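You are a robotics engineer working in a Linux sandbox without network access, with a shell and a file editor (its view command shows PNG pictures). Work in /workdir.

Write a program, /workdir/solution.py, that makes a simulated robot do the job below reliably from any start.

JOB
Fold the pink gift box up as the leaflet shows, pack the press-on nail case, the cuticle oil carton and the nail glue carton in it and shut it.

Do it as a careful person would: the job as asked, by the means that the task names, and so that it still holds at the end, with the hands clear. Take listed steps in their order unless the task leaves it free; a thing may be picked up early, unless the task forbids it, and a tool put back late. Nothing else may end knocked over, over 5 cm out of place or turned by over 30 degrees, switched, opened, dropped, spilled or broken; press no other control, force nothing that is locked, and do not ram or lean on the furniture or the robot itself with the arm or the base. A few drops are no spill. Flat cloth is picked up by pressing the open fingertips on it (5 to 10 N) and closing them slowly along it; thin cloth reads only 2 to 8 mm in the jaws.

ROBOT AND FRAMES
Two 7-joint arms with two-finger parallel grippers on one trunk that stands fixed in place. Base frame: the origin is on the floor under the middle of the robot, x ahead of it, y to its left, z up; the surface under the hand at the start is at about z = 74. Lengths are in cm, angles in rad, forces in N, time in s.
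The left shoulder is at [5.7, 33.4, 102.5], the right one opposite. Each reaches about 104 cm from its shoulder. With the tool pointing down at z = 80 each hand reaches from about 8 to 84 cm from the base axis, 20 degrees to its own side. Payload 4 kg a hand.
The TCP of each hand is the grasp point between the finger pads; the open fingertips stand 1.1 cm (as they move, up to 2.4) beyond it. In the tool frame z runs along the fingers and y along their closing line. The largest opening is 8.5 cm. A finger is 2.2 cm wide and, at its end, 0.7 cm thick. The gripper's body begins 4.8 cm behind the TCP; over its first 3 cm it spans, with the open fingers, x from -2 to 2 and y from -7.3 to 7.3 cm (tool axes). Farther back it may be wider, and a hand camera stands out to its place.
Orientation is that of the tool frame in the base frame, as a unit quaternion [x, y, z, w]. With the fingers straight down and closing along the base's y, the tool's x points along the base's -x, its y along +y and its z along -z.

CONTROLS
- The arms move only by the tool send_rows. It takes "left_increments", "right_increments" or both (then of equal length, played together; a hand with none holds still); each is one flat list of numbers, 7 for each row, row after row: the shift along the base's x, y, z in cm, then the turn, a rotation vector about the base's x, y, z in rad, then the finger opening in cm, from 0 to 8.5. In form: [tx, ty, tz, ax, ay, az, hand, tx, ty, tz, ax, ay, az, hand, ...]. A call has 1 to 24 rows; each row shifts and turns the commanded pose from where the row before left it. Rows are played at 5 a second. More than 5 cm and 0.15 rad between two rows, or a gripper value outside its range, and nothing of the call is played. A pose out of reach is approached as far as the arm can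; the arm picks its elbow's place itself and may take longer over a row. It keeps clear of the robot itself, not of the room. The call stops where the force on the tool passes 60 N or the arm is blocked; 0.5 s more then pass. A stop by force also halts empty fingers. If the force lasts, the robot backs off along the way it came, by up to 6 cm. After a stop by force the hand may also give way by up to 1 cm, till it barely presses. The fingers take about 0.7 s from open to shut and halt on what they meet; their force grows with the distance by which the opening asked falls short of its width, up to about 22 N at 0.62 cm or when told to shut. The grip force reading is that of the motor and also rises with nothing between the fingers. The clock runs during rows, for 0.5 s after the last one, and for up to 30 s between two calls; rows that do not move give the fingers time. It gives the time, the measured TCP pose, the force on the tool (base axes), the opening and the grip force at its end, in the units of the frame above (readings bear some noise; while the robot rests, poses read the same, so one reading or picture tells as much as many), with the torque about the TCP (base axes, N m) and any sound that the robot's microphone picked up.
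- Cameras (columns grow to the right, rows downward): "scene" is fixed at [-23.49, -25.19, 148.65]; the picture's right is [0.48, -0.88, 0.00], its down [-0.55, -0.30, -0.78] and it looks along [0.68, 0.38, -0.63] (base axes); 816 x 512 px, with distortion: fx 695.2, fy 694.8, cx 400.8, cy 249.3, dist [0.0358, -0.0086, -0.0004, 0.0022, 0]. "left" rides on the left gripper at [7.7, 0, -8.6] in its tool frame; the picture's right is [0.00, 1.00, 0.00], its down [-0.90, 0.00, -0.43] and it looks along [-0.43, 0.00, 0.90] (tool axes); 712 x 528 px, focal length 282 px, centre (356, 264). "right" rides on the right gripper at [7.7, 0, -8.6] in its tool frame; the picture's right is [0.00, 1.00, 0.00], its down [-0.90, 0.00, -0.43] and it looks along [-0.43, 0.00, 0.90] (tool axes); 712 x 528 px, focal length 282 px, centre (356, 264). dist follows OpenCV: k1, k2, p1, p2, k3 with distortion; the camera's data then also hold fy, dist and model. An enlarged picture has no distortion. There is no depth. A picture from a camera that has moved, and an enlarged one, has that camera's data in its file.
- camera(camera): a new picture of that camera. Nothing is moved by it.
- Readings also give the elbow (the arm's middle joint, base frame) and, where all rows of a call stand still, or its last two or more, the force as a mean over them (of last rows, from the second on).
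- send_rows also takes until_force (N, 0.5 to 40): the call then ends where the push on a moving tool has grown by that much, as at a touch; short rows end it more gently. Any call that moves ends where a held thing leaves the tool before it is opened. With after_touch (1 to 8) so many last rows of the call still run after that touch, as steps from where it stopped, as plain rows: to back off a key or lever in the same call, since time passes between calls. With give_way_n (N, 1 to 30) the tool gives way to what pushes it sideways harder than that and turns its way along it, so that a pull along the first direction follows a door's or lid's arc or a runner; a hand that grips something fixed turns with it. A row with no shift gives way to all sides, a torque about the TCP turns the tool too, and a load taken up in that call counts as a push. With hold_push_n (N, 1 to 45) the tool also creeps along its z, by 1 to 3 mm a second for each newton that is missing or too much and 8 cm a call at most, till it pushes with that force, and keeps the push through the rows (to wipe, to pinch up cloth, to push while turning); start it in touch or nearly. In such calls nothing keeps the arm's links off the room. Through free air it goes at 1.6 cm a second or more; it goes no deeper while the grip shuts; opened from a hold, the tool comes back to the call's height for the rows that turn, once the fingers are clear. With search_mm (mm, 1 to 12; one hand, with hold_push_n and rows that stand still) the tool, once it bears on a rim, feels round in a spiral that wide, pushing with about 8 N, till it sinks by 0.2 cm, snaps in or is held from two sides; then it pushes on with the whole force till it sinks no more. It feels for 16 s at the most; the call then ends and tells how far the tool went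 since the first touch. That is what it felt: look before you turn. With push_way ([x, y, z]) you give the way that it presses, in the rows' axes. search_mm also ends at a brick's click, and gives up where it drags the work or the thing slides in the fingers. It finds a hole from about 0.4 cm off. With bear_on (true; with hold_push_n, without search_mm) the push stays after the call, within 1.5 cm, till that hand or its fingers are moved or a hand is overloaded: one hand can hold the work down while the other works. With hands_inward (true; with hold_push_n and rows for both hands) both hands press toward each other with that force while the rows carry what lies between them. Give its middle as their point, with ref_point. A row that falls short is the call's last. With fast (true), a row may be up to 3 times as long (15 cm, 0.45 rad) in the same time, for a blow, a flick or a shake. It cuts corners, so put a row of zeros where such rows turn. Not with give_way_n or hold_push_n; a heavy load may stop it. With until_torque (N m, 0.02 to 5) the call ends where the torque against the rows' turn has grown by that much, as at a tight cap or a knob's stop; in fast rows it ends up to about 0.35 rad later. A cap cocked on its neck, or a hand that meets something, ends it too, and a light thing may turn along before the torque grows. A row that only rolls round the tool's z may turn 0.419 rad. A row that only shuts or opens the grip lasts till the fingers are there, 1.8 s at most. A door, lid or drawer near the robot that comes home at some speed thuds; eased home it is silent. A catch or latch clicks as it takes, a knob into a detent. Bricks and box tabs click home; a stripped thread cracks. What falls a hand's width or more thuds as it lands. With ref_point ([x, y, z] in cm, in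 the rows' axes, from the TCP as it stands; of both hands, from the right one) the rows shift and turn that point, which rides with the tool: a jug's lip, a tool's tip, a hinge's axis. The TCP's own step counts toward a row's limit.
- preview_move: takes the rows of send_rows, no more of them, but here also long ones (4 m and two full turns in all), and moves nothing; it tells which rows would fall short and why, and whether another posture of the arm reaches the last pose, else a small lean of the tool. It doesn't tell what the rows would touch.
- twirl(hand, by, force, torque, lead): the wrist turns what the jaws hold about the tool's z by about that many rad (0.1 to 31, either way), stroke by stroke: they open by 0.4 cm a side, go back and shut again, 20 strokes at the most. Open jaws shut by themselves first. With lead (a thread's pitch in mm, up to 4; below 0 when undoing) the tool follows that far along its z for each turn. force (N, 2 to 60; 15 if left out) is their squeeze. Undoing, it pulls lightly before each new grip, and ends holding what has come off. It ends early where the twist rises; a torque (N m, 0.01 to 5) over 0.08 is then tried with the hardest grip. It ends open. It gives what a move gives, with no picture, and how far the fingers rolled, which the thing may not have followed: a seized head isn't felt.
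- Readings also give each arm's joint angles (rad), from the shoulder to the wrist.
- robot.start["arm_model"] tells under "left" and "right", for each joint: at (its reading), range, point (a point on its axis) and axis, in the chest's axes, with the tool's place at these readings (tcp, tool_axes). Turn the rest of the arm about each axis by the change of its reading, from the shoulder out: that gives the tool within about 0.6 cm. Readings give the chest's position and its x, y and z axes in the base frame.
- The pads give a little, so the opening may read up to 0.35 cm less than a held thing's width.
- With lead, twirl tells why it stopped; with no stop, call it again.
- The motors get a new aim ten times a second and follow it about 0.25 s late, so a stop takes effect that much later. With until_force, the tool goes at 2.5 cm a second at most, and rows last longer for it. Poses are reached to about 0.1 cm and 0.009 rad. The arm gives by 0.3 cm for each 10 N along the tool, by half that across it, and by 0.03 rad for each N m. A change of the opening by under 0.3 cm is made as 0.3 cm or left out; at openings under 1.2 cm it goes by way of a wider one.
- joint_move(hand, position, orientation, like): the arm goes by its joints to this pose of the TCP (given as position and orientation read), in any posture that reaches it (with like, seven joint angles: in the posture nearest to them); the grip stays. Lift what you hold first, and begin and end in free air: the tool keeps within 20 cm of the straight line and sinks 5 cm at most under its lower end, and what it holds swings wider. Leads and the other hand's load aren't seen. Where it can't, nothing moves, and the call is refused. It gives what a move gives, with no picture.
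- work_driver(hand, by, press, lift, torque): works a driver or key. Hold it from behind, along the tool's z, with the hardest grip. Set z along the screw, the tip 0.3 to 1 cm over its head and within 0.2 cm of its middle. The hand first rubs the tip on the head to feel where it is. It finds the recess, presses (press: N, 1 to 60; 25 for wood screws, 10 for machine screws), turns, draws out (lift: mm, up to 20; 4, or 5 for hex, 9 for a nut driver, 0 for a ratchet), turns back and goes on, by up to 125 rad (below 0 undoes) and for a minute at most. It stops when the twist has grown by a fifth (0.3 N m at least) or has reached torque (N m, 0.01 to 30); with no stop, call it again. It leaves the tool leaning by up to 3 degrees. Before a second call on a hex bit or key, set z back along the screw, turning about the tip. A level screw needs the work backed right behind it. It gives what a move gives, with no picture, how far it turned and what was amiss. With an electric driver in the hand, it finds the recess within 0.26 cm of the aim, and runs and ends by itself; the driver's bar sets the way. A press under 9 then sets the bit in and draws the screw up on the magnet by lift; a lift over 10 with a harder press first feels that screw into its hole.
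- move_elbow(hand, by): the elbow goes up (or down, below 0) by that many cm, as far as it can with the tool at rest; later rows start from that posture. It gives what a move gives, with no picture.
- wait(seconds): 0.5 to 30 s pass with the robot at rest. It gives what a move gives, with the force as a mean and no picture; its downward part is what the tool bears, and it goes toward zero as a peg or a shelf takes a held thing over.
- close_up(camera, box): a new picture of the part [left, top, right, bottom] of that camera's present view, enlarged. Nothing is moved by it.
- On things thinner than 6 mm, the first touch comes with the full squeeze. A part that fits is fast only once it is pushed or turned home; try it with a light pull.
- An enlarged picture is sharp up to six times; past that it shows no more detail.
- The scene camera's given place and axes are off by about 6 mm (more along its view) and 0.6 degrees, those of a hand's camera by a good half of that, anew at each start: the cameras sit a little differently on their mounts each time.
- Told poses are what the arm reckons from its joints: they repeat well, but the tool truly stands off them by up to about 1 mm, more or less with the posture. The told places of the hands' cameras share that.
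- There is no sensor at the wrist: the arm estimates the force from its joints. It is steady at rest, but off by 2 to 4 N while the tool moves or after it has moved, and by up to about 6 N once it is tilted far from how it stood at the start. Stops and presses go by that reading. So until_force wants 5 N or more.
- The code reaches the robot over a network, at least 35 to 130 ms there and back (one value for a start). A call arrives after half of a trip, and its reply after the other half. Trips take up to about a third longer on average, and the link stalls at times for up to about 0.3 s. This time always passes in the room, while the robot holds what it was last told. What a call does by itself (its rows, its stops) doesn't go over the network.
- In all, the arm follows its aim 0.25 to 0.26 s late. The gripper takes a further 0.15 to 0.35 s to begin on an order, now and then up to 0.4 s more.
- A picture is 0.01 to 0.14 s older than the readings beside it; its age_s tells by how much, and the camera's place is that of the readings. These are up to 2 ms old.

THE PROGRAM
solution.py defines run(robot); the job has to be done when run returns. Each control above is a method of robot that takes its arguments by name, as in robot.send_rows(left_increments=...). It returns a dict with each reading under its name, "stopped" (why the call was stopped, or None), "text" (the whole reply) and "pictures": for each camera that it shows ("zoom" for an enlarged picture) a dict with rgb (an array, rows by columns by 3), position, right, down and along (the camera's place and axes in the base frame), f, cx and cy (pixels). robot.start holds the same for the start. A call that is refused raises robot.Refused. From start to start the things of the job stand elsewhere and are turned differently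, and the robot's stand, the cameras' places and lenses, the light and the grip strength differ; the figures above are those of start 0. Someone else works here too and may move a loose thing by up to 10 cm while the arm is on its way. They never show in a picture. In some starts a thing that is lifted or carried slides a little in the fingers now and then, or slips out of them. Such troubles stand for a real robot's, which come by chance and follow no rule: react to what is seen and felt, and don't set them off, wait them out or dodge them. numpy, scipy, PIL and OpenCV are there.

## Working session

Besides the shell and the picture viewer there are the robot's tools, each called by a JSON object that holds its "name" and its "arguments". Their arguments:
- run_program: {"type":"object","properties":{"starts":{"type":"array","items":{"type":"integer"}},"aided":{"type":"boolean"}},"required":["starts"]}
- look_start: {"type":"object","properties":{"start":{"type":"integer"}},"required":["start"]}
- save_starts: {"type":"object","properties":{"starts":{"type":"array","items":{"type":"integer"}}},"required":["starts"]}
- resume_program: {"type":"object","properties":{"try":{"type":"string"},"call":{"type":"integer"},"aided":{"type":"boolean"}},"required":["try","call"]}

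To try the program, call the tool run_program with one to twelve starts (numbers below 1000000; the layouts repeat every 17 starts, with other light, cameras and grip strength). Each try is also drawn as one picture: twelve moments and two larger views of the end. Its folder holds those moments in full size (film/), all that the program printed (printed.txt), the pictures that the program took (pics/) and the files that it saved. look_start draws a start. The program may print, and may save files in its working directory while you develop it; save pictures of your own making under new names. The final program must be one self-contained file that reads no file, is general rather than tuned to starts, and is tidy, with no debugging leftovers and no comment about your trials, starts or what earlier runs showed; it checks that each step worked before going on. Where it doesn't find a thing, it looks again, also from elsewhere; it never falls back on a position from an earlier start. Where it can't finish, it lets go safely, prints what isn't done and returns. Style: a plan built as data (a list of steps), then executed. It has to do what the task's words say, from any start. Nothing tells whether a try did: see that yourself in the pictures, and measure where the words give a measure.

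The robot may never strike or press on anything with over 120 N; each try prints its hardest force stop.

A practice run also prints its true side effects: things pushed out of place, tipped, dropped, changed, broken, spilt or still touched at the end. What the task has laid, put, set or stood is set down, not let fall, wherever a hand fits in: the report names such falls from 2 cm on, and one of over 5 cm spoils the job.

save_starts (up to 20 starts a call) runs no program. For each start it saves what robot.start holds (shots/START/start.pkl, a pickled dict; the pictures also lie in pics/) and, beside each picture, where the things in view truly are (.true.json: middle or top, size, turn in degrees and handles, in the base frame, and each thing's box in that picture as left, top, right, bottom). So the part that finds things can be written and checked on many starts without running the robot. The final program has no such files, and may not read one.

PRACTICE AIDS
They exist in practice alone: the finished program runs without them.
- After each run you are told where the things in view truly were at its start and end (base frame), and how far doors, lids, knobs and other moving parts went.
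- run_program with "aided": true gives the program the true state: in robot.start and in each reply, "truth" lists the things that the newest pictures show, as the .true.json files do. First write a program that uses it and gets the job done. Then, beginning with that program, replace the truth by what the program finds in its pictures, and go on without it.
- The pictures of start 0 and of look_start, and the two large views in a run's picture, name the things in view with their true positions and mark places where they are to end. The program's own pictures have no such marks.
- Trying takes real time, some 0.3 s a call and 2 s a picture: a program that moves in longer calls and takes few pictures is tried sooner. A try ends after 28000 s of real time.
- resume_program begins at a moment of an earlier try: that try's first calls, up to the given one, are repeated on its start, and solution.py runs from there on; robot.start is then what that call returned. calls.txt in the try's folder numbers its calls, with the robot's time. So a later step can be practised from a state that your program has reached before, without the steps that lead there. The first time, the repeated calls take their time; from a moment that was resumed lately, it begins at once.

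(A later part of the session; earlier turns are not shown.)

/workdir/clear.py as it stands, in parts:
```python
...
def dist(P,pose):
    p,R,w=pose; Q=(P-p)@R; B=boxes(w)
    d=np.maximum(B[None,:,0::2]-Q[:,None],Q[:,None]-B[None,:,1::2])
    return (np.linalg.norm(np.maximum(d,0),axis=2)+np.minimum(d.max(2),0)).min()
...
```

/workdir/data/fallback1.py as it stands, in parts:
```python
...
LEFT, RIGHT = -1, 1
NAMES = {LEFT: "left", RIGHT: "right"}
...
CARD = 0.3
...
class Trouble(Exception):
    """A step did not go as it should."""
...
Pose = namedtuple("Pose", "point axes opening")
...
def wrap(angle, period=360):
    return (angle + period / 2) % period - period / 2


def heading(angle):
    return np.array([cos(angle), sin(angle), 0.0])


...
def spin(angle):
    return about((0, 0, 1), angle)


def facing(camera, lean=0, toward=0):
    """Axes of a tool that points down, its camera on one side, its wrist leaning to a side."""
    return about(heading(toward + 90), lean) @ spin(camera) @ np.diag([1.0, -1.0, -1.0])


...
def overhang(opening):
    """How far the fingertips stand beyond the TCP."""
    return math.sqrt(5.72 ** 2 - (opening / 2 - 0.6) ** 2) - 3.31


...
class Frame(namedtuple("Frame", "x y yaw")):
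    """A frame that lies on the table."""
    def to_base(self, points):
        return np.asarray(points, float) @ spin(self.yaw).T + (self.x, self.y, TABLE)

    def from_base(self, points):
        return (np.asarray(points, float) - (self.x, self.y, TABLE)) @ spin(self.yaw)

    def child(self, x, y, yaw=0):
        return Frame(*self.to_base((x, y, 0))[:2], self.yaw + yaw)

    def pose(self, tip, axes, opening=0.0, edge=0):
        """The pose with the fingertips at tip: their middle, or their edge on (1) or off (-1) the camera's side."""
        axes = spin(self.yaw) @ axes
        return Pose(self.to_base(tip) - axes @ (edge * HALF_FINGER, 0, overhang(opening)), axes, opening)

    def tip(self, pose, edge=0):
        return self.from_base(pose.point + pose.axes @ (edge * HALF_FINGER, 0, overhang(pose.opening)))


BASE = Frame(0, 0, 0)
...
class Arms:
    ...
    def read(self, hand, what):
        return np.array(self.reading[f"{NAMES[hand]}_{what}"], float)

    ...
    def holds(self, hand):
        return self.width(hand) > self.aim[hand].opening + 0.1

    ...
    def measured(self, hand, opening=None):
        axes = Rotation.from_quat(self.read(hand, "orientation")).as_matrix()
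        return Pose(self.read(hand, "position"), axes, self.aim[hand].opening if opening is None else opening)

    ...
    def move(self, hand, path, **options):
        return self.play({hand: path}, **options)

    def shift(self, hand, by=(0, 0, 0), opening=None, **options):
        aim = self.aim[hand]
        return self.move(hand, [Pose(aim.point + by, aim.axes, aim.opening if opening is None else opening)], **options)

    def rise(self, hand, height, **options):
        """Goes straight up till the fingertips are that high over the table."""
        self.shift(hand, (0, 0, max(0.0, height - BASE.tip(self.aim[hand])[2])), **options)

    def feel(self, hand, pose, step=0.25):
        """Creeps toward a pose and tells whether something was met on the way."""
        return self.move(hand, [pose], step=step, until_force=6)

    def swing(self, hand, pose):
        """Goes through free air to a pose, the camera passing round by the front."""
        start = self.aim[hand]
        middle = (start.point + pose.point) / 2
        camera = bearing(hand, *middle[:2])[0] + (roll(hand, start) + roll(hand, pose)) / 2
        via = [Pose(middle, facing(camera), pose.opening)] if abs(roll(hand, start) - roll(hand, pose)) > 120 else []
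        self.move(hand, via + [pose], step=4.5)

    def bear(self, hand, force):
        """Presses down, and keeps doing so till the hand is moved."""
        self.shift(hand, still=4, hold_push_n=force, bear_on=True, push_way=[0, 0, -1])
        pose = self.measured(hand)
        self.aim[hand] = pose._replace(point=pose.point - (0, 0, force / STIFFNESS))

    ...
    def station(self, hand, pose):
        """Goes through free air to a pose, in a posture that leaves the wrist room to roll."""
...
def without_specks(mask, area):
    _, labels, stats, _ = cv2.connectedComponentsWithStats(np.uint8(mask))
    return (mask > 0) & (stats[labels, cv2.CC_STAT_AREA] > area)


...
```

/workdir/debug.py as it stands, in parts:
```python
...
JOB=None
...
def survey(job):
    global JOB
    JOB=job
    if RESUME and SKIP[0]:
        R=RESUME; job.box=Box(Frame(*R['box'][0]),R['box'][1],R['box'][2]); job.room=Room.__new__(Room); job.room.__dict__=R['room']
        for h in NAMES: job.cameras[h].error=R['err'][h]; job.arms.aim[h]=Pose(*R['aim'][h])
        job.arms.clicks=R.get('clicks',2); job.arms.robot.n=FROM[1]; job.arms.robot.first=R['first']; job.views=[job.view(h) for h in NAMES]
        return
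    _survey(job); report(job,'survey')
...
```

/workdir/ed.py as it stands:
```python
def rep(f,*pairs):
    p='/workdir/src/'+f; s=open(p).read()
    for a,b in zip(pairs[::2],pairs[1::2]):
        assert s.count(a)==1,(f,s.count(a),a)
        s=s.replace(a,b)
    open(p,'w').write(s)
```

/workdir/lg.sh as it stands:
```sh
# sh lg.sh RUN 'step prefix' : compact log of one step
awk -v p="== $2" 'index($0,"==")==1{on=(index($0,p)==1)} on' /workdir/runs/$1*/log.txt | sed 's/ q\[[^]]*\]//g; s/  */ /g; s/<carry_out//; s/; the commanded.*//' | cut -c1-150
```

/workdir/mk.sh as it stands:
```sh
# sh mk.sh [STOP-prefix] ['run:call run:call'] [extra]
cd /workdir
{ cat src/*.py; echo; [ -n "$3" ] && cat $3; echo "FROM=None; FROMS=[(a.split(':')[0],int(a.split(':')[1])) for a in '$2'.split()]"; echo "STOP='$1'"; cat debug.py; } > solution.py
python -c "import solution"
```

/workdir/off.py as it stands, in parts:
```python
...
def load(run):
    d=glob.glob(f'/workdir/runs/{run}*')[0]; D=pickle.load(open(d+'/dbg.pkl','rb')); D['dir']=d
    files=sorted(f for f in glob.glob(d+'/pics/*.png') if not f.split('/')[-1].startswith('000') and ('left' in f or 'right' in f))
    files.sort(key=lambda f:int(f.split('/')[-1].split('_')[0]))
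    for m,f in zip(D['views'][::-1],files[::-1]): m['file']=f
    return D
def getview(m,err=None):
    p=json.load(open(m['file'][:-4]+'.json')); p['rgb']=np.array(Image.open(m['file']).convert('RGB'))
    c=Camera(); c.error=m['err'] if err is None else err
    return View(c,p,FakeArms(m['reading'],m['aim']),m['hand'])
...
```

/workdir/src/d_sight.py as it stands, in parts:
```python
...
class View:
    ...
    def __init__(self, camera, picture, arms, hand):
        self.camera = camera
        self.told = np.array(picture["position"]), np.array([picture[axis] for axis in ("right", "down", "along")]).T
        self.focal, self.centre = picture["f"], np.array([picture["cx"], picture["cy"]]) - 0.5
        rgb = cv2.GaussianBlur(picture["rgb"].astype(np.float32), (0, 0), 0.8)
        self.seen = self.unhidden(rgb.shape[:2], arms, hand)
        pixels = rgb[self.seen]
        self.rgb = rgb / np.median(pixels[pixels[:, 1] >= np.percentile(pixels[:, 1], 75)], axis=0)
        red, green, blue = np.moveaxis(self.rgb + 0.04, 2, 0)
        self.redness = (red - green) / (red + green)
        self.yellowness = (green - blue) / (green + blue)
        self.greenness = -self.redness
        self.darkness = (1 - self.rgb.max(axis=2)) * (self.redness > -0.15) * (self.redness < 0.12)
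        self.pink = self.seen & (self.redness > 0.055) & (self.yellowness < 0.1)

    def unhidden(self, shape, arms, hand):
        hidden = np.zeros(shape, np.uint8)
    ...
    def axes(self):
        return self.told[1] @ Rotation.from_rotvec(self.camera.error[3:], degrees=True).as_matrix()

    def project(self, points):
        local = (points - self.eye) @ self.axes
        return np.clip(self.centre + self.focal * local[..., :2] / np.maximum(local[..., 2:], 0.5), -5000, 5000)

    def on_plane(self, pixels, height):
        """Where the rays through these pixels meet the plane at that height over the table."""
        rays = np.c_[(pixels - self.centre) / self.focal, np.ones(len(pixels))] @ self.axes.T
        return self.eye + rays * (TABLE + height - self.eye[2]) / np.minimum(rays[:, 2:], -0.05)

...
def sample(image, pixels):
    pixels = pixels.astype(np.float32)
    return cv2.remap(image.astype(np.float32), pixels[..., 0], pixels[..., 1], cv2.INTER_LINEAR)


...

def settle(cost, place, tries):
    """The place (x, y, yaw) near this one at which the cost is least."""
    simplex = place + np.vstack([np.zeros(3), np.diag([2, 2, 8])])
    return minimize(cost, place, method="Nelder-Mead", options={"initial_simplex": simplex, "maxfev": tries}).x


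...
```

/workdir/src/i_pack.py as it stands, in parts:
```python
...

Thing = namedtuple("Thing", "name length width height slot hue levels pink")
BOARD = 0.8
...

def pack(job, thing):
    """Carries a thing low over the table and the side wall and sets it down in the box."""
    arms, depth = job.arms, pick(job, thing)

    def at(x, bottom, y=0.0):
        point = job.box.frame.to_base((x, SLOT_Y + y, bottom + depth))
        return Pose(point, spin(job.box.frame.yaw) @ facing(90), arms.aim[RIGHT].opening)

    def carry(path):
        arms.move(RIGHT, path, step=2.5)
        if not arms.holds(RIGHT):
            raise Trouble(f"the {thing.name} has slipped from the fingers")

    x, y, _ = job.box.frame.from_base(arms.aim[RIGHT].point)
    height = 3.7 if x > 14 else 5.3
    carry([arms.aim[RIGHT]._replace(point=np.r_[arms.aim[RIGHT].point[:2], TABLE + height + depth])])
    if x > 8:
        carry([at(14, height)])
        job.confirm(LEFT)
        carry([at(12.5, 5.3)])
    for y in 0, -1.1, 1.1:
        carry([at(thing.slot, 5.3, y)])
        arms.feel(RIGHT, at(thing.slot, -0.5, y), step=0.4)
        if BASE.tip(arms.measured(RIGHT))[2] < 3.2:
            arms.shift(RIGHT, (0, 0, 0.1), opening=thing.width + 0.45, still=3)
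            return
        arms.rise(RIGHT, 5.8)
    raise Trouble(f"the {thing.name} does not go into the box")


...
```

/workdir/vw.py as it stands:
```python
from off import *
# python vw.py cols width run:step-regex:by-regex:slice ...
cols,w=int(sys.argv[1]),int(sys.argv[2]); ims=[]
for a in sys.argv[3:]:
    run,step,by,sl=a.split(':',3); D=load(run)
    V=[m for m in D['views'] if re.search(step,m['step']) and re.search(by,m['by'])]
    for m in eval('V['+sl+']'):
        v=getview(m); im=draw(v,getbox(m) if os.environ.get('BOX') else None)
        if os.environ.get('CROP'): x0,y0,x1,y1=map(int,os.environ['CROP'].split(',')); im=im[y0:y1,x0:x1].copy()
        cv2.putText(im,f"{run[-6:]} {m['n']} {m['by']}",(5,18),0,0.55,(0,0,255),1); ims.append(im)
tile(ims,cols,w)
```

```bash
cd /workdir; cat runs/074_start51023/printed.txt; sh lg.sh 074_start51023 'packing the press' | head -40; grep -l "slipped\|left the tool" runs/*/log.txt runs/*/printed.txt
```

```text
packing the press-on nail case: the press-on nail case has slipped from the fingers
packing the press-on nail case: not done yet
The box is folded, packed and shut.
calls 424 t 921 real 585
== packing the press-on nail case
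312 station<find<pick<pack r[25.2 -4.19 24. ] F[-1. 1. 2.] w0.0/30.3 gap9.0 
314 swing<pick<pack r[20.11 -7.01 13.32] F[1. 1. 2.] w6.32/0.0 gap9.0 
316 pick<pack r[21.19 -5.46 5.78] F[ 0. -0. 3.] w6.32/0.0 gap9.0 
317 feel<pick<pack r[21.2 -5.48 0.77] F[1. 0. 4.] w6.32/0.0 gap9.0 stopped in row 16 (right hand): the force on the tool changed by as much as was ask
318 pick<pack r[21.28 -5.58 1.68] F[-0. 1. 1.] w6.32/0.1 gap9.0 
319 shift<pick<pack r[21.28 -5.56 1.38] F[-0. 1. 4.] w4.8/17.6 gap9.0 
320 carry<pack r[21.28 -5.59 4.3 ] F[-0. 1. 1.] w4.8/0.0 gap9.0 
321 carry<pack r[20.63 -5.06 4.13] F[ 2. -1. 2.] w4.33/0.1 gap9.0 stopped in row 1 (right hand): the held thing left the tool
322 carry<pack r[14.02 0.31 4.14] F[ 1. -1. 0.] w4.33/0.1 gap9.0 
323 shift<rise<retire r[14.01 0.35 10.09] F[2. 1. 1.] w4.33/0.1 gap9.0 
324 retire<withdraw r[14.52 4.18 21.86] F[0. 1. 0.] w0.0/30.5 gap9.0 
325 station<retire<withdraw r[13.64 4.24 22.05] F[ 0. -2. 1.] w0.0/30.3 gap9.0 
326 shift<rise<retire l[-12.3 11.31 21.98] F[-1. -1. 3.] w0.0/30.4 gap9.0 
327 retire<withdraw l[-13.18 6.85 22.01] F[-1. 1. 2.] w0.0/30.6 gap9.0 
328 station<retire<withdraw l[-13.17 6.88 21.99] F[-1. 1. 2.] w0.0/30.9 gap9.0 
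331 station<find<pick<pack r[25.26 -4.17 24. ] F[-0. 1. 2.] w0.0/30.6 gap9.0 
333 swing<pick<pack r[19.89 -6.97 13.33] F[ 1. -0. 3.] w6.32/0.1 gap9.0 
335 pick<pack r[20.88 -5.42 5.8 ] F[1. 1. 3.] w6.32/0.1 gap9.0 
336 feel<pick<pack r[20.82 -5.44 0.79] F[0. 0. 4.] w6.32/0.3 gap9.0 stopped in row 15 (right hand): the force on the tool changed by as much as was as
337 pick<pack r[20.99 -5.43 1.67] F[-0. 1. 1.] w6.32/0.1 gap9.0 
338 shift<pick<pack r[21. -5.44 1.38] F[-0. 1. 2.] w4.8/18.0 gap9.0 
339 carry<pack r[20.99 -5.37 4.26] F[1. 1. 0.] w4.8/17.6 gap9.0 
340 carry<pack r[14.07 0.33 4.15] F[ 1. -1. -0.] w4.8/18.1 gap9.0 
342 carry<pack r[12.52 0.31 5.83] F[1. 1. 0.] w4.8/18.5 gap9.0 
343 carry<pack r[-3.84 0.31 5.77] F[2. 1. 2.] w4.8/17.8 gap1.7 
344 feel<pack r[-3.85 0.34 0.82] F[0. 0. 3.] w4.8/18.1 gap3.0 stopped in row 15 (right hand): the force on the tool changed by as much as was asked
345 shift<pack r[-3.86 0.32 1.05] F[0. 0. 1.] w5.3/0.0 gap2.8 
346 shift<rise<retire r[-3.86 0.3 10.08] F[ 0. -0. 0.] w5.3/0.1 gap1.7 
347 retire<withdraw r[14.52 4.03 21.89] F[ 0. -0. 2.] w0.0/30.6 gap9.0 
348 station<retire<withdraw r[13.68 4.27 22.05] F[1. 0. 1.] w0.0/30.4 gap9.0 
#350 packing the press-on n: @44,9,-84 g((1.7), 343) F(4, 336)
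runs/050_start14/log.txt
runs/051_start14/log.txt
runs/052_start0/log.txt
runs/052_start1/log.txt
runs/055_start0/log.txt
runs/056_start4/log.txt
runs/056_start5/log.txt
runs/056_start6/log.txt
runs/056_start8/log.txt
runs/063_start10/log.txt
runs/064_start10/log.txt
runs/066_start10/log.txt
runs/067_start1030/log.txt
runs/067_start3072/log.txt
runs/067_start4093/log.txt
runs/067_start5115/log.txt
runs/067_start6136/log.txt
runs/070_start1030/log.txt
runs/071_start1030/log.txt
runs/074_start10219/log.txt
runs/074_start20454/log.txt
runs/074_start30621/log.txt
runs/074_start40890/log.txt
runs/074_start51023/log.txt
runs/074_start61326/log.txt
runs/074_start71425/log.txt
runs/074_start81626/log.txt
runs/019_start11/printed.txt
runs/024_start11/printed.txt
runs/027_start11/printed.txt
runs/044_start11/printed.txt
runs/050_start14/printed.txt
runs/056_start5/printed.txt
runs/056_start6/printed.txt
runs/056_start8/printed.txt
runs/073_start5115/printed.txt
runs/074_start51023/printed.txt
```

```bash
cd /workdir; grep -n "darkness\|yellowness\|greenness" src/*.py; python - <<'E'
from ed import rep
rep('d_sight.py','''        self.yellowness = (green - blue) / (green + blue)
        self.greenness = -self.redness
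        self.darkness = (1 - self.rgb.max(axis=2)) * (self.redness > -0.15) * (self.redness < 0.12)
        self.pink = self.seen & (self.redness > 0.055) & (self.yellowness < 0.1)
''','''        yellowness = (green - blue) / (green + blue)
        self.pink = self.seen & (self.redness > 0.055) & (yellowness < 0.1)
        self.hues = {"bright": self.seen * np.minimum(self.rgb.max(axis=2), 0.8),
                     "yellow": self.seen * np.clip(yellowness - 0.05, 0, 0.25),
                     "green": self.seen * np.clip(-self.redness - 0.03, 0, 0.25)}
''')
s=open('src/i_pack.py').read()
a=s.index('Thing = namedtuple'); b=s.index('def pack(job')
s=s[:a]+'''Thing = namedtuple("Thing", "name width length slot hue marks mark_size border least_likeness")
THINGS = [
    Thing("press-on nail case", 4.8, 8.8, -3.9, "bright", 1.63 * np.arange(-2, 3), (3.45, 1.1), 0.65, 0.63),
    Thing("cuticle oil carton", 2.2, 8.4, 1.0, "yellow", [0], (2.2, 8.4), 1.2, 0.5),
    Thing("nail glue carton", 2.8, 7.0, 4.9, "green", [0], (2.8, 7.0), 1.2, 0.5),
]
BOARD = 0.8
SLOT_Y = 0.3
GRAIN = 0.25


def likeness(view, thing, frame, bottom, reach=0):
    """How well the marks that stand out on a thing fit the picture, on a grid of places round this frame."""
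    def grid(extra):
        across, along = (extra + int((size / 2 + thing.border) / GRAIN) for size in (width, length + np.ptp(thing.marks)))
        return GRAIN * np.mgrid[-across:across + 1, -along:along + 1]

    def mean(image, weights):
        return cv2.matchTemplate(image, np.float32(weights / weights.size), cv2.TM_CCORR)

    width, length = thing.mark_size
    x, y = grid(0)
    look = np.minimum(width / 2 - np.abs(x), length / 2 - np.abs(y[..., None] - thing.marks).min(axis=2))
    look = np.clip(look / GRAIN, -1, 1)
    x, y = grid(reach)
    top = sample(view.hues[thing.hue], view.project(frame.to_base(np.dstack([x, y, np.full(x.shape, bottom + 1)]))))
    variance = mean(top ** 2, np.ones_like(look)) - mean(top, np.ones_like(look)) ** 2
    return mean(top, (look - look.mean()) / look.std()) / np.sqrt(variance + 0.06 ** 2)


def spot(view, thing, bottom, near, radius):
    """The frame, with y along its length, of a thing that lies at this height near a place, or None."""
    def cost(place):
        return -likeness(view, thing, Frame(*place), bottom).item()

    places, reach = [], int(radius / GRAIN)
    for frame in (Frame(*near[:2], yaw) for yaw in range(0, 180, 10)):
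        along, across = cv2.minMaxLoc(likeness(view, thing, frame, bottom, reach))[3]
        places.append(np.array(frame.child((across - reach) * GRAIN, (along - reach) * GRAIN)))
    place = settle(cost, min(places, key=cost), 80, size=0.3)
    return Frame(*place) if -cost(place) > thing.least_likeness else None


def in_box(job, thing):
    """The frame of a thing that the lookouts last showed in the box, or None."""
    for view in job.views:
        frame = spot(view, thing, CARD, job.box.frame, 8)
        if frame and np.all(np.abs(job.box.frame.from_base(frame.to_base((0, 0, 0)))[:2]) < (8, 6)):
            return frame
    return None


def find(job, thing):
    """Looks over the table from one place after another till the thing is seen."""
    for x, y in (42, -20), (42, -32), (42, -7), (52, -16), (32, -16):
        job.arms.station(RIGHT, BASE.pose((x, y, 24), facing(90, 8, -90)))
        frame = spot(job.view(RIGHT), thing, BOARD, (x, y + 8), 22)
        if frame:
            return frame
    raise Trouble(f"the {thing.name} is not to be seen")


def gaps(view, thing, frame):
    """How much room the cartons leave on each side of a thing's middle part."""
    others = sum(view.hues[other.hue] for other in THINGS[1:] if other is not thing) > 0.12
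    x, y, _ = frame.from_base(view.on_plane(np.argwhere(without_specks(others, 80))[:, ::-1], BOARD)).T
    return {side: (side * x[(side * x > 0) & (np.abs(y) < 1.8)]).min(initial=20) - thing.width / 2 for side in NAMES}


def drag(arms, frame, by):
    """Presses lightly on a thing's top and draws it sideways."""
    arms.move(RIGHT, [frame.pose((0, 0, 5), facing(90))])
    arms.feel(RIGHT, frame.pose((0, 0, 1), facing(90)))
    arms.shift(RIGHT, spin(frame.yaw) @ (by, 0, 0), step=0.4, hold_push_n=7, push_way=[0, 0, -1])
    arms.aim[RIGHT] = arms.measured(RIGHT)
    arms.rise(RIGHT, 6)


def approach(job, thing):
    """Brings the open hand over a thing, dragging that off a close neighbour. Returns the frame for the hand."""
    frame = in_box(job, thing) or find(job, thing)
    for _ in range(4):
        before = frame._replace(yaw=wrap(frame.yaw + 75, 180) - 75)
        job.arms.swing(RIGHT, before.pose((0, -1.5, 13), facing(90), thing.width + 1.5))
        view = job.view(RIGHT)
        frame = spot(view, thing, BOARD, before, 11)
        if not frame:
            break
        frame = frame._replace(yaw=before.yaw + wrap(frame.yaw - before.yaw, 180))
        side, gap = min(gaps(view, thing, frame).items(), key=lambda pair: pair[1])
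        if math.dist(before[:2], frame[:2]) > 1.5:
            continue
        if gap > 1.4:
            return frame.child(-side * max(0, 2.3 - gap) / 2, 0)
        drag(job.arms, frame, -side * 1.7)
    raise Trouble(f"the {thing.name} has moved")


def pick(job, thing):
    """Takes a thing across its width. Returns how far below the TCP its bottom then is."""
    arms, frame = job.arms, approach(job, thing)

    def at(height):
        return frame.pose((0, 0, height), facing(90), thing.width)._replace(opening=thing.width + 1.5)

    arms.move(RIGHT, [at(7), at(5.5)])
    arms.feel(RIGHT, at(-1), step=0.4)
    support = BASE.tip(arms.measured(RIGHT))[2]
    if support > BOARD + 0.5:
        raise Trouble(f"the fingers do not get round the {thing.name}")
    arms.move(RIGHT, [at(support + 0.55)])
    arms.shift(RIGHT, opening=thing.width - 0.45, still=4)
    if not arms.holds(RIGHT):
        raise Trouble(f"the {thing.name} is not between the fingers")
    return overhang(thing.width) + 0.55


'''+s[b:]
open('src/i_pack.py','w').write(s)
rep('d_sight.py','def settle(cost, place, tries):','def settle(cost, place, tries, size=2.0):','np.diag([2, 2, 8])','size * np.diag([1, 1, 4])')
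E
cat > t10.py <<'E'
from off import *
for run in '074_start20454','074_start61326','074_start51023','074_start30621':
    D=load(run)
    for m in [m for m in D['views'] if m['by'] in ('pick','find')][:7]:
        v=getview(m); th=[t for t in THINGS if t.name in m['step']][0]; t=time.time()
        f=spot(v,th,BOARD,v.on_plane(np.array([[356,180]]),0)[0],22 if m['by']=='find' else 11)
        print(run,m['n'],m['by'],th.name[:5],f and np.array(f),f and round(likeness(v,th,f,BOARD).item(),2),f and {k:round(float(g),2) for k,g in gaps(v,th,f).items()},round(time.time()-t,2))
E
python t10.py
```

```text
src/d_sight.py:23:        self.yellowness = (green - blue) / (green + blue)
src/d_sight.py:24:        self.greenness = -self.redness
src/d_sight.py:25:        self.darkness = (1 - self.rgb.max(axis=2)) * (self.redness > -0.15) * (self.redness < 0.12)
src/d_sight.py:26:        self.pink = self.seen & (self.redness > 0.055) & (self.yellowness < 0.1)
src/i_pack.py:8:    Thing("press-on nail case", 8.8, 4.8, 1.7, -3.9, "darkness", np.arange(0.4, 0.76, 0.04), 0.1),
src/i_pack.py:9:    Thing("cuticle oil carton", 8.4, 2.2, 2.0, 1.0, "yellowness", (0.15, 0.22), 0),
src/i_pack.py:10:    Thing("nail glue carton", 7.0, 2.8, 1.7, 4.9, "greenness", (0.15, 0.22), 0),
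074_start20454 316 find press [48.13 -4.46 73.25] 0.86 {-1: 4.41, 1: 17.6} 0.17
074_start20454 318 pick press [48.18 -4.34 73.13] 0.84 {-1: 4.51, 1: 17.6} 0.12
074_start20454 330 find press [46.06 -6.6  72.34] 0.84 {-1: 1.71, 1: 17.6} 0.17
074_start20454 332 pick press [46.11 -6.48 71.73] 0.83 {-1: 1.79, 1: 17.6} 0.13
074_start20454 339 find press [46.04 -6.6  72.61] 0.84 {-1: 1.73, 1: 17.6} 0.17
074_start20454 341 pick press [46.13 -6.52 72.  ] 0.84 {-1: 1.79, 1: 17.6} 0.12
074_start20454 348 find press [46.06 -6.61 72.55] 0.84 {-1: 1.74, 1: 17.6} 0.23
074_start61326 320 find press None None None 0.18
074_start61326 322 find press [ 42.87 -32.91 113.28] 0.64 {-1: 17.6, 1: 4.11} 0.16
074_start61326 324 pick press [ 42.98 -33.02 118.02] 0.82 {-1: 17.6, 1: 4.54} 0.12
074_start61326 336 find press None None None 0.16
074_start61326 338 find press [ 41.28 -30.41 114.07] 0.78 {-1: 17.6, 1: 1.19} 0.16
074_start61326 340 pick press [ 41.35 -30.5  113.75] 0.79 {-1: 17.6, 1: 1.47} 0.12
074_start61326 349 find press None None None 0.16
074_start51023 313 find press [ 39.75 -12.06  57.08] 0.76 {-1: 4.64, 1: 17.6} 0.16
074_start51023 315 pick press [ 39.85 -12.19  58.08] 0.83 {-1: 4.52, 1: 17.6} 0.12
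074_start51023 332 find press [ 39.84 -11.83  59.9 ] 0.77 {-1: 4.9, 1: 17.6} 0.16
074_start51023 334 pick press [ 39.9  -11.91  61.38] 0.83 {-1: 4.76, 1: 17.6} 0.12
074_start51023 352 find cutic [ 35.52 -18.92  58.48] 0.82 {-1: 4.39, 1: 18.9} 0.16
074_start51023 354 pick cutic [ 35.42 -18.86  58.46] 0.86 {-1: 4.28, 1: 18.9} 0.13
074_start51023 372 find nail  [ 31.95 -24.67  58.54] 0.71 {-1: 18.6, 1: 18.6} 0.16
074_start30621 328 find press [41.92 -5.22 83.61] 0.83 {-1: 4.5, 1: 17.6} 0.16
074_start30621 330 pick press [42.05 -5.08 82.92] 0.72 {-1: 4.49, 1: 17.6} 0.12
074_start30621 351 find cutic [ 41.04 -13.22  83.48] 0.87 {-1: 4.33, 1: 18.9} 0.16
074_start30621 353 pick cutic [ 41.01 -13.07  83.5 ] 0.86 {-1: 4.29, 1: 18.9} 0.13
074_start30621 371 find nail  [ 40.3  -19.89  83.55] 0.77 {-1: 18.6, 1: 18.6} 0.17
074_start30621 373 pick nail  [ 40.23 -19.82  83.52] 0.78 {-1: 18.6, 1: 18.6} 0.12
```

```bash
cd /workdir; python - <<'E'
from ed import rep
rep('i_pack.py','0.65, 0.63)','0.65, 0.6)','''    for _ in range(4):
        before = frame._replace(yaw=wrap(frame.yaw + 75, 180) - 75)
        job.arms.swing(RIGHT, before.pose((0, -1.5, 13), facing(90), thing.width + 1.5))
        view = job.view(RIGHT)
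        frame = spot(view, thing, BOARD, before, 11)
        if not frame:
            break
        frame = frame._replace(yaw=before.yaw + wrap(frame.yaw - before.yaw, 180))
        side, gap = min(gaps(view, thing, frame).items(), key=lambda pair: pair[1])
        if math.dist(before[:2], frame[:2]) > 1.5:
            continue
        if gap > 1.4:
            return frame.child(-side * max(0, 2.3 - gap) / 2, 0)
        drag(job.arms, frame, -side * 1.7)
''','''    frame = frame._replace(yaw=wrap(frame.yaw + 75, 180) - 75)
    for back in 1.5, 3.5, 0.5, 2.5:
        job.arms.swing(RIGHT, frame.pose((0, -back, 13), facing(90), thing.width + 1.5))
        view = job.view(RIGHT)
        before, found = frame, spot(view, thing, BOARD, frame, 11)
        if found:
            frame = found._replace(yaw=before.yaw + wrap(found.yaw - before.yaw, 180))
        if found and math.dist(before[:2], found[:2]) < 2:
            side, gap = min(gaps(view, thing, frame).items(), key=lambda pair: pair[1])
            if gap > 1.35:
                return frame.child(-side * max(0, 2.3 - gap) / 2, 0)
            drag(job.arms, frame, -side * 1.7)
''')
s=open('debug.py').read()
s=s.replace("job.arms.aim[h]=Pose(*R['aim'][h])","job.arms.aim[h]=Pose(*R['aim'][h]) if math.dist(R['aim'][h][0],job.arms.aim[h].point)<0.3 else job.arms.aim[h]")
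open('debug.py','w').write(s)
E
grep '^#' runs/074_start61326/log.txt runs/074_start20454/log.txt | grep setting | cut -c1-80; sh lg.sh 074_start20454 'packing the press' | sed -n 8,13p
cat > exp.py <<'E'
_gaps=gaps
def gaps(view,thing,frame):
    g=_gaps(view,thing,frame); print('gaps',np.array(frame),{k:round(float(x),2) for k,x in g.items()})
    return g if JOB.arms.robot.start['t']<OFF else {k:x-0.6 for k,x in g.items()}
OFF=9999
E
sh mk.sh 'packing the cut' '074_start61326:318 074_start20454:314' exp.py
```

```text
runs/074_start61326/log.txt:#318 setting the tray down: bw~43 @42,4,-84 g(9, 0) 
runs/074_start20454/log.txt:#314 setting the tray down: @44,17,-84 g(9, 0) F(5, 
323 station<retire<withdraw r[13.72 4.23 21.98] F[ 0. -0. 0.] w0.0/30.9 gap9.0 
324 shift<rise<retire l[-12.59 11.35 21.98] F[ 1. 1. -2.] w0.0/34.4 gap9.0 
325 retire<withdraw l[-13.11 6.91 21.98] F[-0. 0. -0.] w0.0/33.5 gap9.0 
326 station<retire<withdraw l[-13.13 6.96 22.03] F[0. 2. 0.] w0.0/33.7 gap9.0 
329 station<find<pick<pack r[32.84 -5.31 24. ] F[ 0. -0. -2.] w0.0/30.9 gap9.0 
331 swing<pick<pack r[23.37 -1.69 13.4 ] F[ 0. 1. -0.] w6.37/0.1 gap9.0 
```

{"name": "resume_program", "arguments": {"try": "074_start61326", "call": 318}}

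```text
start 61326: the program ran to its end; ended at 863 s after 70 calls; force stops 0; side effects: none; picture: runs/081_start61326/film.png
truly, at the start (base frame, cm): pink gift box middle [39.7, 1.9, 74.2], turned 45.0 degrees; press-on nail case middle [42.9, -33.1, 75.7], turned 117.0 degrees; pink gift box inside top [39.6, 2.1, 74.3], turned 45.0 degrees; cuticle oil carton middle [39.3, -26.0, 75.8], turned 27.0 degrees; nail glue carton middle [36.2, -20.0, 75.7], turned 27.0 degrees; pink gift box left side middle [32.4, -5.4, 74.2], turned to -0.2 degrees (shut 90.0, open 0.0); pink gift box front wall middle [45.6, -3.9, 74.2], turned to -0.0 degrees (shut 90.0, open 0.0); pink gift box left front ear middle [38.5, -11.4, 74.2], turned to -0.2 degrees (shut 90.0, open 0.0); pink gift box wall top middle [47.4, -5.7, 74.2], turned to -0.0 degrees (shut 90.0, open 0.0); pink gift box back wall middle [33.8, 7.8, 74.2], turned to -0.0 degrees (shut 90.0, open 0.0); pink gift box left back ear middle [26.6, 0.5, 74.2], turned to 0.0 degrees (shut 90.0, open 0.0); pink gift box inner wall middle [49.1, -7.4, 74.2], turned to -0.0 degrees (shut 90.0, open 0.0); pink gift box right side middle [47.0, 9.3, 74.2], turned to 0.0 degrees (shut 90.0, open 0.0); pink gift box right front ear middle [53.0, 3.2, 74.2], turned to -0.0 degrees (shut 90.0, open 0.0); pink gift box right back ear middle [41.1, 15.1, 74.2], turned to 0.0 degrees (shut 90.0, open 0.0); pink gift box lid middle [28.3, 13.3, 74.2], turned to 0.0 degrees (shut 90.0, open 0.0)
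truly, at the end (base frame, cm): pink gift box middle [42.0, 4.1, 74.1], turned -84.0 degrees; press-on nail case middle [41.3, -30.5, 75.6], turned 113.0 degrees; pink gift box inside top [42.2, 4.1, 74.3], turned -84.0 degrees; nail glue carton middle [36.0, -20.0, 75.6], turned 28.0 degrees; pink gift box left lid wing middle [53.8, 12.8, 82.2], turned to 94.4 degrees (shut 90.0, open 0.0); pink gift box right lid wing middle [55.3, -2.3, 82.2], turned to 92.9 degrees (shut 90.0, open 0.0); pink gift box lid flap middle [59.3, 5.8, 86.4], turned to 55.8 degrees (shut 90.0, open 0.0); pink gift box right side middle [42.8, -4.1, 76.3], turned to 89.6 degrees (shut 90.0, open 0.0); pink gift box lid middle [55.4, 5.4, 80.9], turned to -0.0 degrees (shut 90.0, open 0.0); pink gift box left back ear middle [47.4, 10.4, 76.3], turned to 85.7 degrees (shut 90.0, open 0.0); pink gift box right back ear middle [48.5, -1.0, 76.3], turned to 85.6 degrees (shut 90.0, open 0.0); pink gift box left side middle [41.2, 12.2, 76.3], turned to 89.7 degrees (shut 90.0, open 0.0); pink gift box wall top middle [36.2, 3.5, 78.4], turned to 92.1 degrees (shut 90.0, open 0.0); pink gift box back wall middle [49.7, 4.8, 75.6], turned to 42.6 degrees (shut 90.0, open 0.0); pink gift box inner wall middle [36.5, 3.5, 76.3], turned to 86.9 degrees (shut 90.0, open 0.0); pink gift box front wall middle [35.8, 3.5, 76.3], turned to 89.3 degrees (shut 90.0, open 0.0)
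truly, parts that move: pink gift box left side turns from 90 (shut) to 0 (open) degrees: -0.2 at the start, -0.2 to 158.9 on the way, 89.7 at the end; pink gift box front wall turns from 90 (shut) to 0 (open) degrees: -0 at the start, -0 to 90.8 on the way, 89.3 at the end; pink gift box left front ear turns from 90 (shut) to 0 (open) degrees: -0.2 at the start, -72.7 to 148.9 on the way, 89.5 at the end; pink gift box wall top turns from 90 (shut) to 0 (open) degrees: -0 at the start, -0 to 97.8 on the way, 92.1 at the end; pink gift box back wall turns from 90 (shut) to 0 (open) degrees: -0 at the start, -0.1 to 90.7 on the way, 42.6 at the end; pink gift box left back ear turns from 90 (shut) to 0 (open) degrees: 0 at the start, -72.6 to 147.3 on the way, 85.7 at the end; pink gift box inner wall turns from 90 (shut) to 0 (open) degrees: -0 at the start, -0 to 110 on the way, 86.9 at the end; pink gift box right side turns from 90 (shut) to 0 (open) degrees: 0 at the start, 0 to 159.2 on the way, 89.6 at the end
gaps [ 43.01 -33.03 -62.11] {-1: 4.55, 1: 17.6}
packing the press-on nail case: the fingers do not get round the press-on nail case
packing the press-on nail case: not done yet
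gaps [ 41.36 -30.43 -66.39] {-1: 1.47, 1: 17.6}
packing the press-on nail case: the fingers do not get round the press-on nail case
packing the press-on nail case: not done yet
gaps [ 41.34 -30.46 -66.02] {-1: 1.45, 1: 17.6}
packing the press-on nail case: the fingers do not get round the press-on nail case
packing the press-on nail case: not done yet
gaps [ 41.34 -30.45 -66.18] {-1: 1.45, 1: 17.6}
packing the press-on nail case: the fingers do not get round the press-on nail case
packing the press-on nail case: not done yet
gaps [ 41.34 -30.46 -66.09] {-1: 1.51, 1: 17.6}
packing the press-on nail case: the fingers do not get round the press-on nail case
packing the press-on nail case: not done yet
#388 packing the press-on n: Ls~89 Rs~90 Lfe~87 Rfe~84 Lbe~84 Rbe~85 fw~89 wt~102 iw~87 bw~43 flap~55 Lw~95 Rw~94 @42,4,-85 g(9, 0) F(3, 329)
Giving up: packing the press-on nail case did not work.
Not done: packing the press-on nail case, packing the cuticle oil carton, packing the nail glue carton, tucking the flap in, pressing the lid home
calls 388 t 862 real 59
```

```bash
cd /workdir; sh lg.sh 081 'packing the press' | grep -E "pick" | head -14; CROP=200,90,520,330 python vw.py 2 640 '081:pack:approach:0:2'
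```

```text
321 station<find<approach<pick<pack r[24.11 -2.29 24.08] F[-1. -1. -1.] w0.0/23.3 gap9.0 
323 station<find<approach<pick<pack r[36.05 -3.47 24.01] F[-0. -0. -3.] w0.0/23.4 gap9.0 
325 swing<approach<pick r[37.59 -4.11 13.03] F[ 1. -0. -0.] w6.36/0.0 gap9.0 
327 pick<pack r[37.08 -2.59 5.8 ] F[-0. -1. -2.] w6.36/0.1 gap9.0 
328 feel<pick<pack r[37.09 -2.55 2.48] F[-1. -0. 1.] w6.36/0.0 gap9.0 stopped in row 11 (right hand): the force on the tool changed by as much as was 
337 station<find<approach<pick<pack r[24.06 -2.29 24.04] F[-2. -0. -1.] w0.0/23.1 gap9.0 
339 station<find<approach<pick<pack r[35.96 -3.44 23.99] F[ 0. 0. -2.] w0.0/23.8 gap9.0 
341 swing<approach<pick r[34.82 -5.37 13. ] F[ 1. -0. 0.] w6.31/0.1 gap9.0 
343 pick<pack r[34.79 -3.82 5.78] F[-1. -1. -1.] w6.31/0.0 gap9.0 
344 feel<pick<pack r[34.77 -3.75 2.18] F[-1. 1. 1.] w6.31/0.2 gap9.0 stopped in row 11 (right hand): the force on the tool changed by as much as was a
350 station<find<approach<pick<pack r[24. -2.26 24.03] F[-1. -1. -1.] w0.0/21.1 gap9.0 
352 station<find<approach<pick<pack r[36.03 -3.45 24.02] F[-0. 1. -1.] w0.0/21.6 gap9.0 
354 swing<approach<pick r[34.7 -5.45 13.01] F[ 0. 1. -1.] w6.31/0.0 gap9.0 
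356 pick<pack r[34.77 -3.8 5.76] F[0. 0. 0.] w6.31/0.1 gap9.0 
```

View /workdir/pics/s.png

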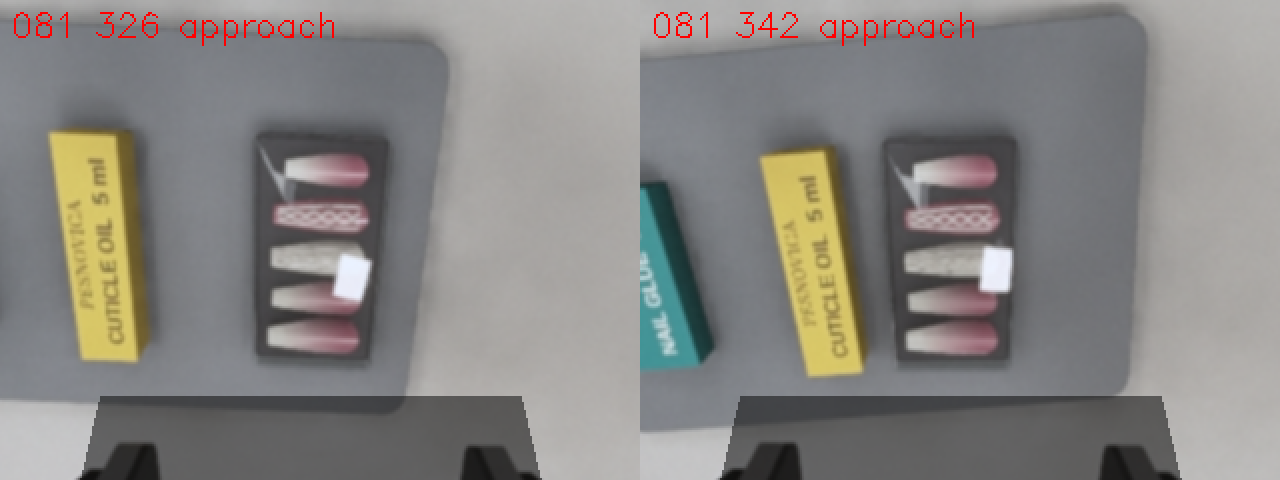

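```bash
cd /workdir; python - <<'E'
from ed import rep
rep('i_pack.py','''            if gap > 1.35:
                return frame.child(-side * max(0, 2.3 - gap) / 2, 0)
            drag(job.arms, frame, -side * 1.7)
''','''            if gap > 2.4:
                return frame
            drag(job.arms, frame, side * (gap - 3.2))
            frame = frame.child(side * (gap - 3.2), 0)
''','Returns the frame for the hand.','Returns its frame.')
E
sh mk.sh 'packing the cut' '074_start61326:318 074_start20454:314' exp.py
```

```text
(no output)
```

{"name": "resume_program", "arguments": {"try": "074_start61326", "call": 318}}

```text
start 61326: the program ran to its end; ended at 828 s after 46 calls; force stops 0; side effects: none; picture: runs/082_start61326/film.png
truly, at the start (base frame, cm): pink gift box middle [39.7, 1.9, 74.2], turned 45.0 degrees; press-on nail case middle [42.9, -33.1, 75.7], turned 117.0 degrees; pink gift box inside top [39.6, 2.1, 74.3], turned 45.0 degrees; cuticle oil carton middle [39.3, -26.0, 75.8], turned 27.0 degrees; nail glue carton middle [36.2, -20.0, 75.7], turned 27.0 degrees; pink gift box left side middle [32.4, -5.4, 74.2], turned to -0.2 degrees (shut 90.0, open 0.0); pink gift box front wall middle [45.6, -3.9, 74.2], turned to -0.0 degrees (shut 90.0, open 0.0); pink gift box left front ear middle [38.5, -11.4, 74.2], turned to -0.2 degrees (shut 90.0, open 0.0); pink gift box wall top middle [47.4, -5.7, 74.2], turned to -0.0 degrees (shut 90.0, open 0.0); pink gift box back wall middle [33.8, 7.8, 74.2], turned to -0.0 degrees (shut 90.0, open 0.0); pink gift box left back ear middle [26.6, 0.5, 74.2], turned to 0.0 degrees (shut 90.0, open 0.0); pink gift box inner wall middle [49.1, -7.4, 74.2], turned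 to -0.0 degrees (shut 90.0, open 0.0); pink gift box right side middle [47.0, 9.3, 74.2], turned to 0.0 degrees (shut 90.0, open 0.0); pink gift box right front ear middle [53.0, 3.2, 74.2], turned to -0.0 degrees (shut 90.0, open 0.0); pink gift box right back ear middle [41.1, 15.1, 74.2], turned to 0.0 degrees (shut 90.0, open 0.0); pink gift box lid middle [28.3, 13.3, 74.2], turned to 0.0 degrees (shut 90.0, open 0.0)
truly, at the end (base frame, cm): pink gift box middle [42.0, 4.2, 74.1], turned -84.0 degrees; press-on nail case middle [41.7, 8.1, 75.1], turned 95.0 degrees; pink gift box inside top [42.1, 4.2, 74.3], turned -84.0 degrees; nail glue carton middle [36.0, -20.0, 75.6], turned 28.0 degrees; pink gift box left lid wing middle [53.8, 12.9, 82.2], turned to 94.4 degrees (shut 90.0, open 0.0); pink gift box right lid wing middle [55.3, -2.2, 82.2], turned to 92.9 degrees (shut 90.0, open 0.0); pink gift box lid flap middle [59.3, 5.8, 86.4], turned to 55.8 degrees (shut 90.0, open 0.0); pink gift box right side middle [42.8, -4.0, 76.3], turned to 89.6 degrees (shut 90.0, open 0.0); pink gift box lid middle [55.4, 5.5, 80.9], turned to -0.0 degrees (shut 90.0, open 0.0); pink gift box left back ear middle [47.4, 10.4, 76.3], turned to 85.7 degrees (shut 90.0, open 0.0); pink gift box right back ear middle [48.5, -1.0, 76.3], turned to 85.6 degrees (shut 90.0, open 0.0); pink gift box left side middle [41.2, 12.3, 76.3], turned to 89.7 degrees (shut 90.0, open 0.0); pink gift box wall top middle [36.1, 3.6, 78.4], turned to 92.1 degrees (shut 90.0, open 0.0); pink gift box back wall middle [49.7, 4.9, 75.6], turned to 42.5 degrees (shut 90.0, open 0.0); pink gift box inner wall middle [36.5, 3.6, 76.3], turned to 86.9 degrees (shut 90.0, open 0.0); pink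 gift box front wall middle [35.8, 3.6, 76.3], turned to 89.3 degrees (shut 90.0, open 0.0)
truly, parts that move: pink gift box left side turns from 90 (shut) to 0 (open) degrees: -0.2 at the start, -0.2 to 89.7 on the way, 89.7 at the end; pink gift box front wall turns from 90 (shut) to 0 (open) degrees: -0 at the start, -0 to 89.3 on the way, 89.3 at the end; pink gift box left front ear turns from 90 (shut) to 0 (open) degrees: -0.2 at the start, -0.2 to 89.5 on the way, 89.5 at the end; pink gift box wall top turns from 90 (shut) to 0 (open) degrees: -0 at the start, -0 to 92.1 on the way, 92.1 at the end; pink gift box back wall turns from 90 (shut) to 0 (open) degrees: -0 at the start, -0 to 42.6 on the way, 42.5 at the end; pink gift box left back ear turns from 90 (shut) to 0 (open) degrees: 0 at the start, 0 to 85.7 on the way, 85.7 at the end; pink gift box inner wall turns from 90 (shut) to 0 (open) degrees: -0 at the start, -0 to 86.9 on the way, 86.9 at the end; pink gift box right side turns from 90 (shut) to 0 (open) degrees: 0 at the start, 0 to 89.6 on the way, 89.6 at the end
gaps [ 42.98 -33.04 -61.85] {-1: 4.52, 1: 17.6}
packing the press-on nail case: the fingers do not get round the press-on nail case
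packing the press-on nail case: not done yet
gaps [ 41.38 -30.41 -66.17] {-1: 1.45, 1: 17.6}
gaps [ 42.1  -32.06 -66.74] {-1: 3.19, 1: 17.6}
#364 packing the press-on n: Ls~89 Rs~90 Lfe~87 Rfe~84 Lbe~84 Rbe~85 fw~89 wt~102 iw~87 bw~43 flap~55 Lw~95 Rw~94 @42,4,-85 g((1.5), 357) F(9, 345)
calls 364 t 827 real 37
```

```bash
cd /workdir; sh lg.sh 082 'packing the press' | grep -E "pick|drag" | head -24
```

```text
321 station<find<approach<pick<pack r[24.09 -2.3 24.02] F[-1. -1. -0.] w0.0/24.0 gap9.0 
323 station<find<approach<pick<pack r[36.05 -3.44 24.01] F[-1. -1. -3.] w0.0/23.6 gap9.0 
325 swing<approach<pick r[37.59 -4.1 13.01] F[ 0. 0. -0.] w6.36/0.0 gap9.0 
327 pick<pack r[37.08 -2.62 5.79] F[-1. 1. -1.] w6.36/0.1 gap9.0 
328 feel<pick<pack r[37.13 -2.62 2.49] F[0. 0. 1.] w6.36/0.4 gap9.0 stopped in row 11 (right hand): the force on the tool changed by as much as was as
337 station<find<approach<pick<pack r[24.1 -2.33 24.04] F[-1. 1. -1.] w0.0/23.1 gap9.0 
339 station<find<approach<pick<pack r[36.02 -3.47 24.01] F[-2. 1. -1.] w0.0/23.5 gap9.0 
341 swing<approach<pick r[34.7 -5.36 13.02] F[-0. 1. -0.] w6.31/0.0 gap9.0 
343 drag<approach<pick r[34.33 -3.9 5.01] F[-1. -0. -0.] w0.0/21.9 gap9.0 
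344 feel<drag<approach r[34.33 -3.89 2.51] F[-1. 1. -0.] w0.0/21.7 gap9.0 stopped in row 13 (right hand): the force on the tool changed by as much as 
345 shift<drag<approach r[35.98 -3.3 2.5 ] F[-2. 0. 9.] w0.0/19.1 gap9.0 
346 shift<rise<drag r[36.03 -3.39 5.66] F[ 0. 2. -2.] w0.0/21.4 gap9.0 
347 swing<approach<pick r[37.11 -6.78 12.62] F[-1. -1. -0.] w6.31/0.1 gap9.0 
349 pick<pack r[36.05 -3.47 5.42] F[-0. -1. -0.] w6.31/0.1 gap9.0 
350 feel<pick<pack r[36.08 -3.41 0.79] F[-1. 1. 2.] w6.31/0.2 gap9.0 stopped in row 15 (right hand): the force on the tool changed by as much as was a
351 pick<pack r[36.01 -3.37 1.61] F[-1. 1. -0.] w6.31/0.2 gap9.0 
352 shift<pick<pack r[36.02 -3.38 1.39] F[-1. -1. -1.] w4.8/19.6 gap9.0 
```

```bash
cd /workdir; python - <<'E'
from ed import rep
rep('i_pack.py','''    arms.shift(RIGHT, spin(frame.yaw) @ (by, 0, 0), step=0.4, hold_push_n=7, push_way=[0, 0, -1])
    arms.aim[RIGHT] = arms.measured(RIGHT)
''','''    arms.bear(RIGHT, 7)
    arms.shift(RIGHT, by * heading(frame.yaw), step=0.4, still=1)
''','''    for y in 0, -1.1, 1.1:
''','''    point, axes, _ = arms.aim[RIGHT]
    held = spot(job.view(RIGHT), thing, 5.3, point, 4)
    off_centre = (held.to_base((0, 0, 0)) - point) @ axes[:, 0] if held else 0
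    for y in np.array([0, -1.1, 1.1]) - off_centre:
''')
rep('d_sight.py','''{"bright": self.seen * np.minimum(self.rgb.max(axis=2), 0.8),
                     "yellow": self.seen * np.clip(yellowness - 0.05, 0, 0.25),
                     "green": self.seen * np.clip(-self.redness - 0.03, 0, 0.25)}''','''{"bright": np.minimum(self.rgb.max(axis=2), 0.8), "yellow": np.clip(yellowness - 0.05, 0, 0.25),
                     "green": np.clip(-self.redness - 0.03, 0, 0.25)}''')
E
cat > exp.py <<'E'
_spot=spot
def spot(view,thing,bottom,near,radius):
    f=_spot(view,thing,bottom,near,radius)
    if radius==4: print('held',f and (np.round(JOB.box.frame.from_base(f.to_base((0,0,0)))-JOB.box.frame.from_base(near),2)[:2],round(wrap(f.yaw-JOB.box.frame.yaw,180),1),round(likeness(view,thing,f,bottom).item(),2)))
    return f
_approach=approach
def approach(job,thing): return _approach(job,thing).child(0,{4.8:0,2.2:2.6,2.8:-2.6}[thing.width])
E
sh mk.sh 'tucking' '074_start61326:318 074_start20454:314' exp.py
```

```text
(no output)
```

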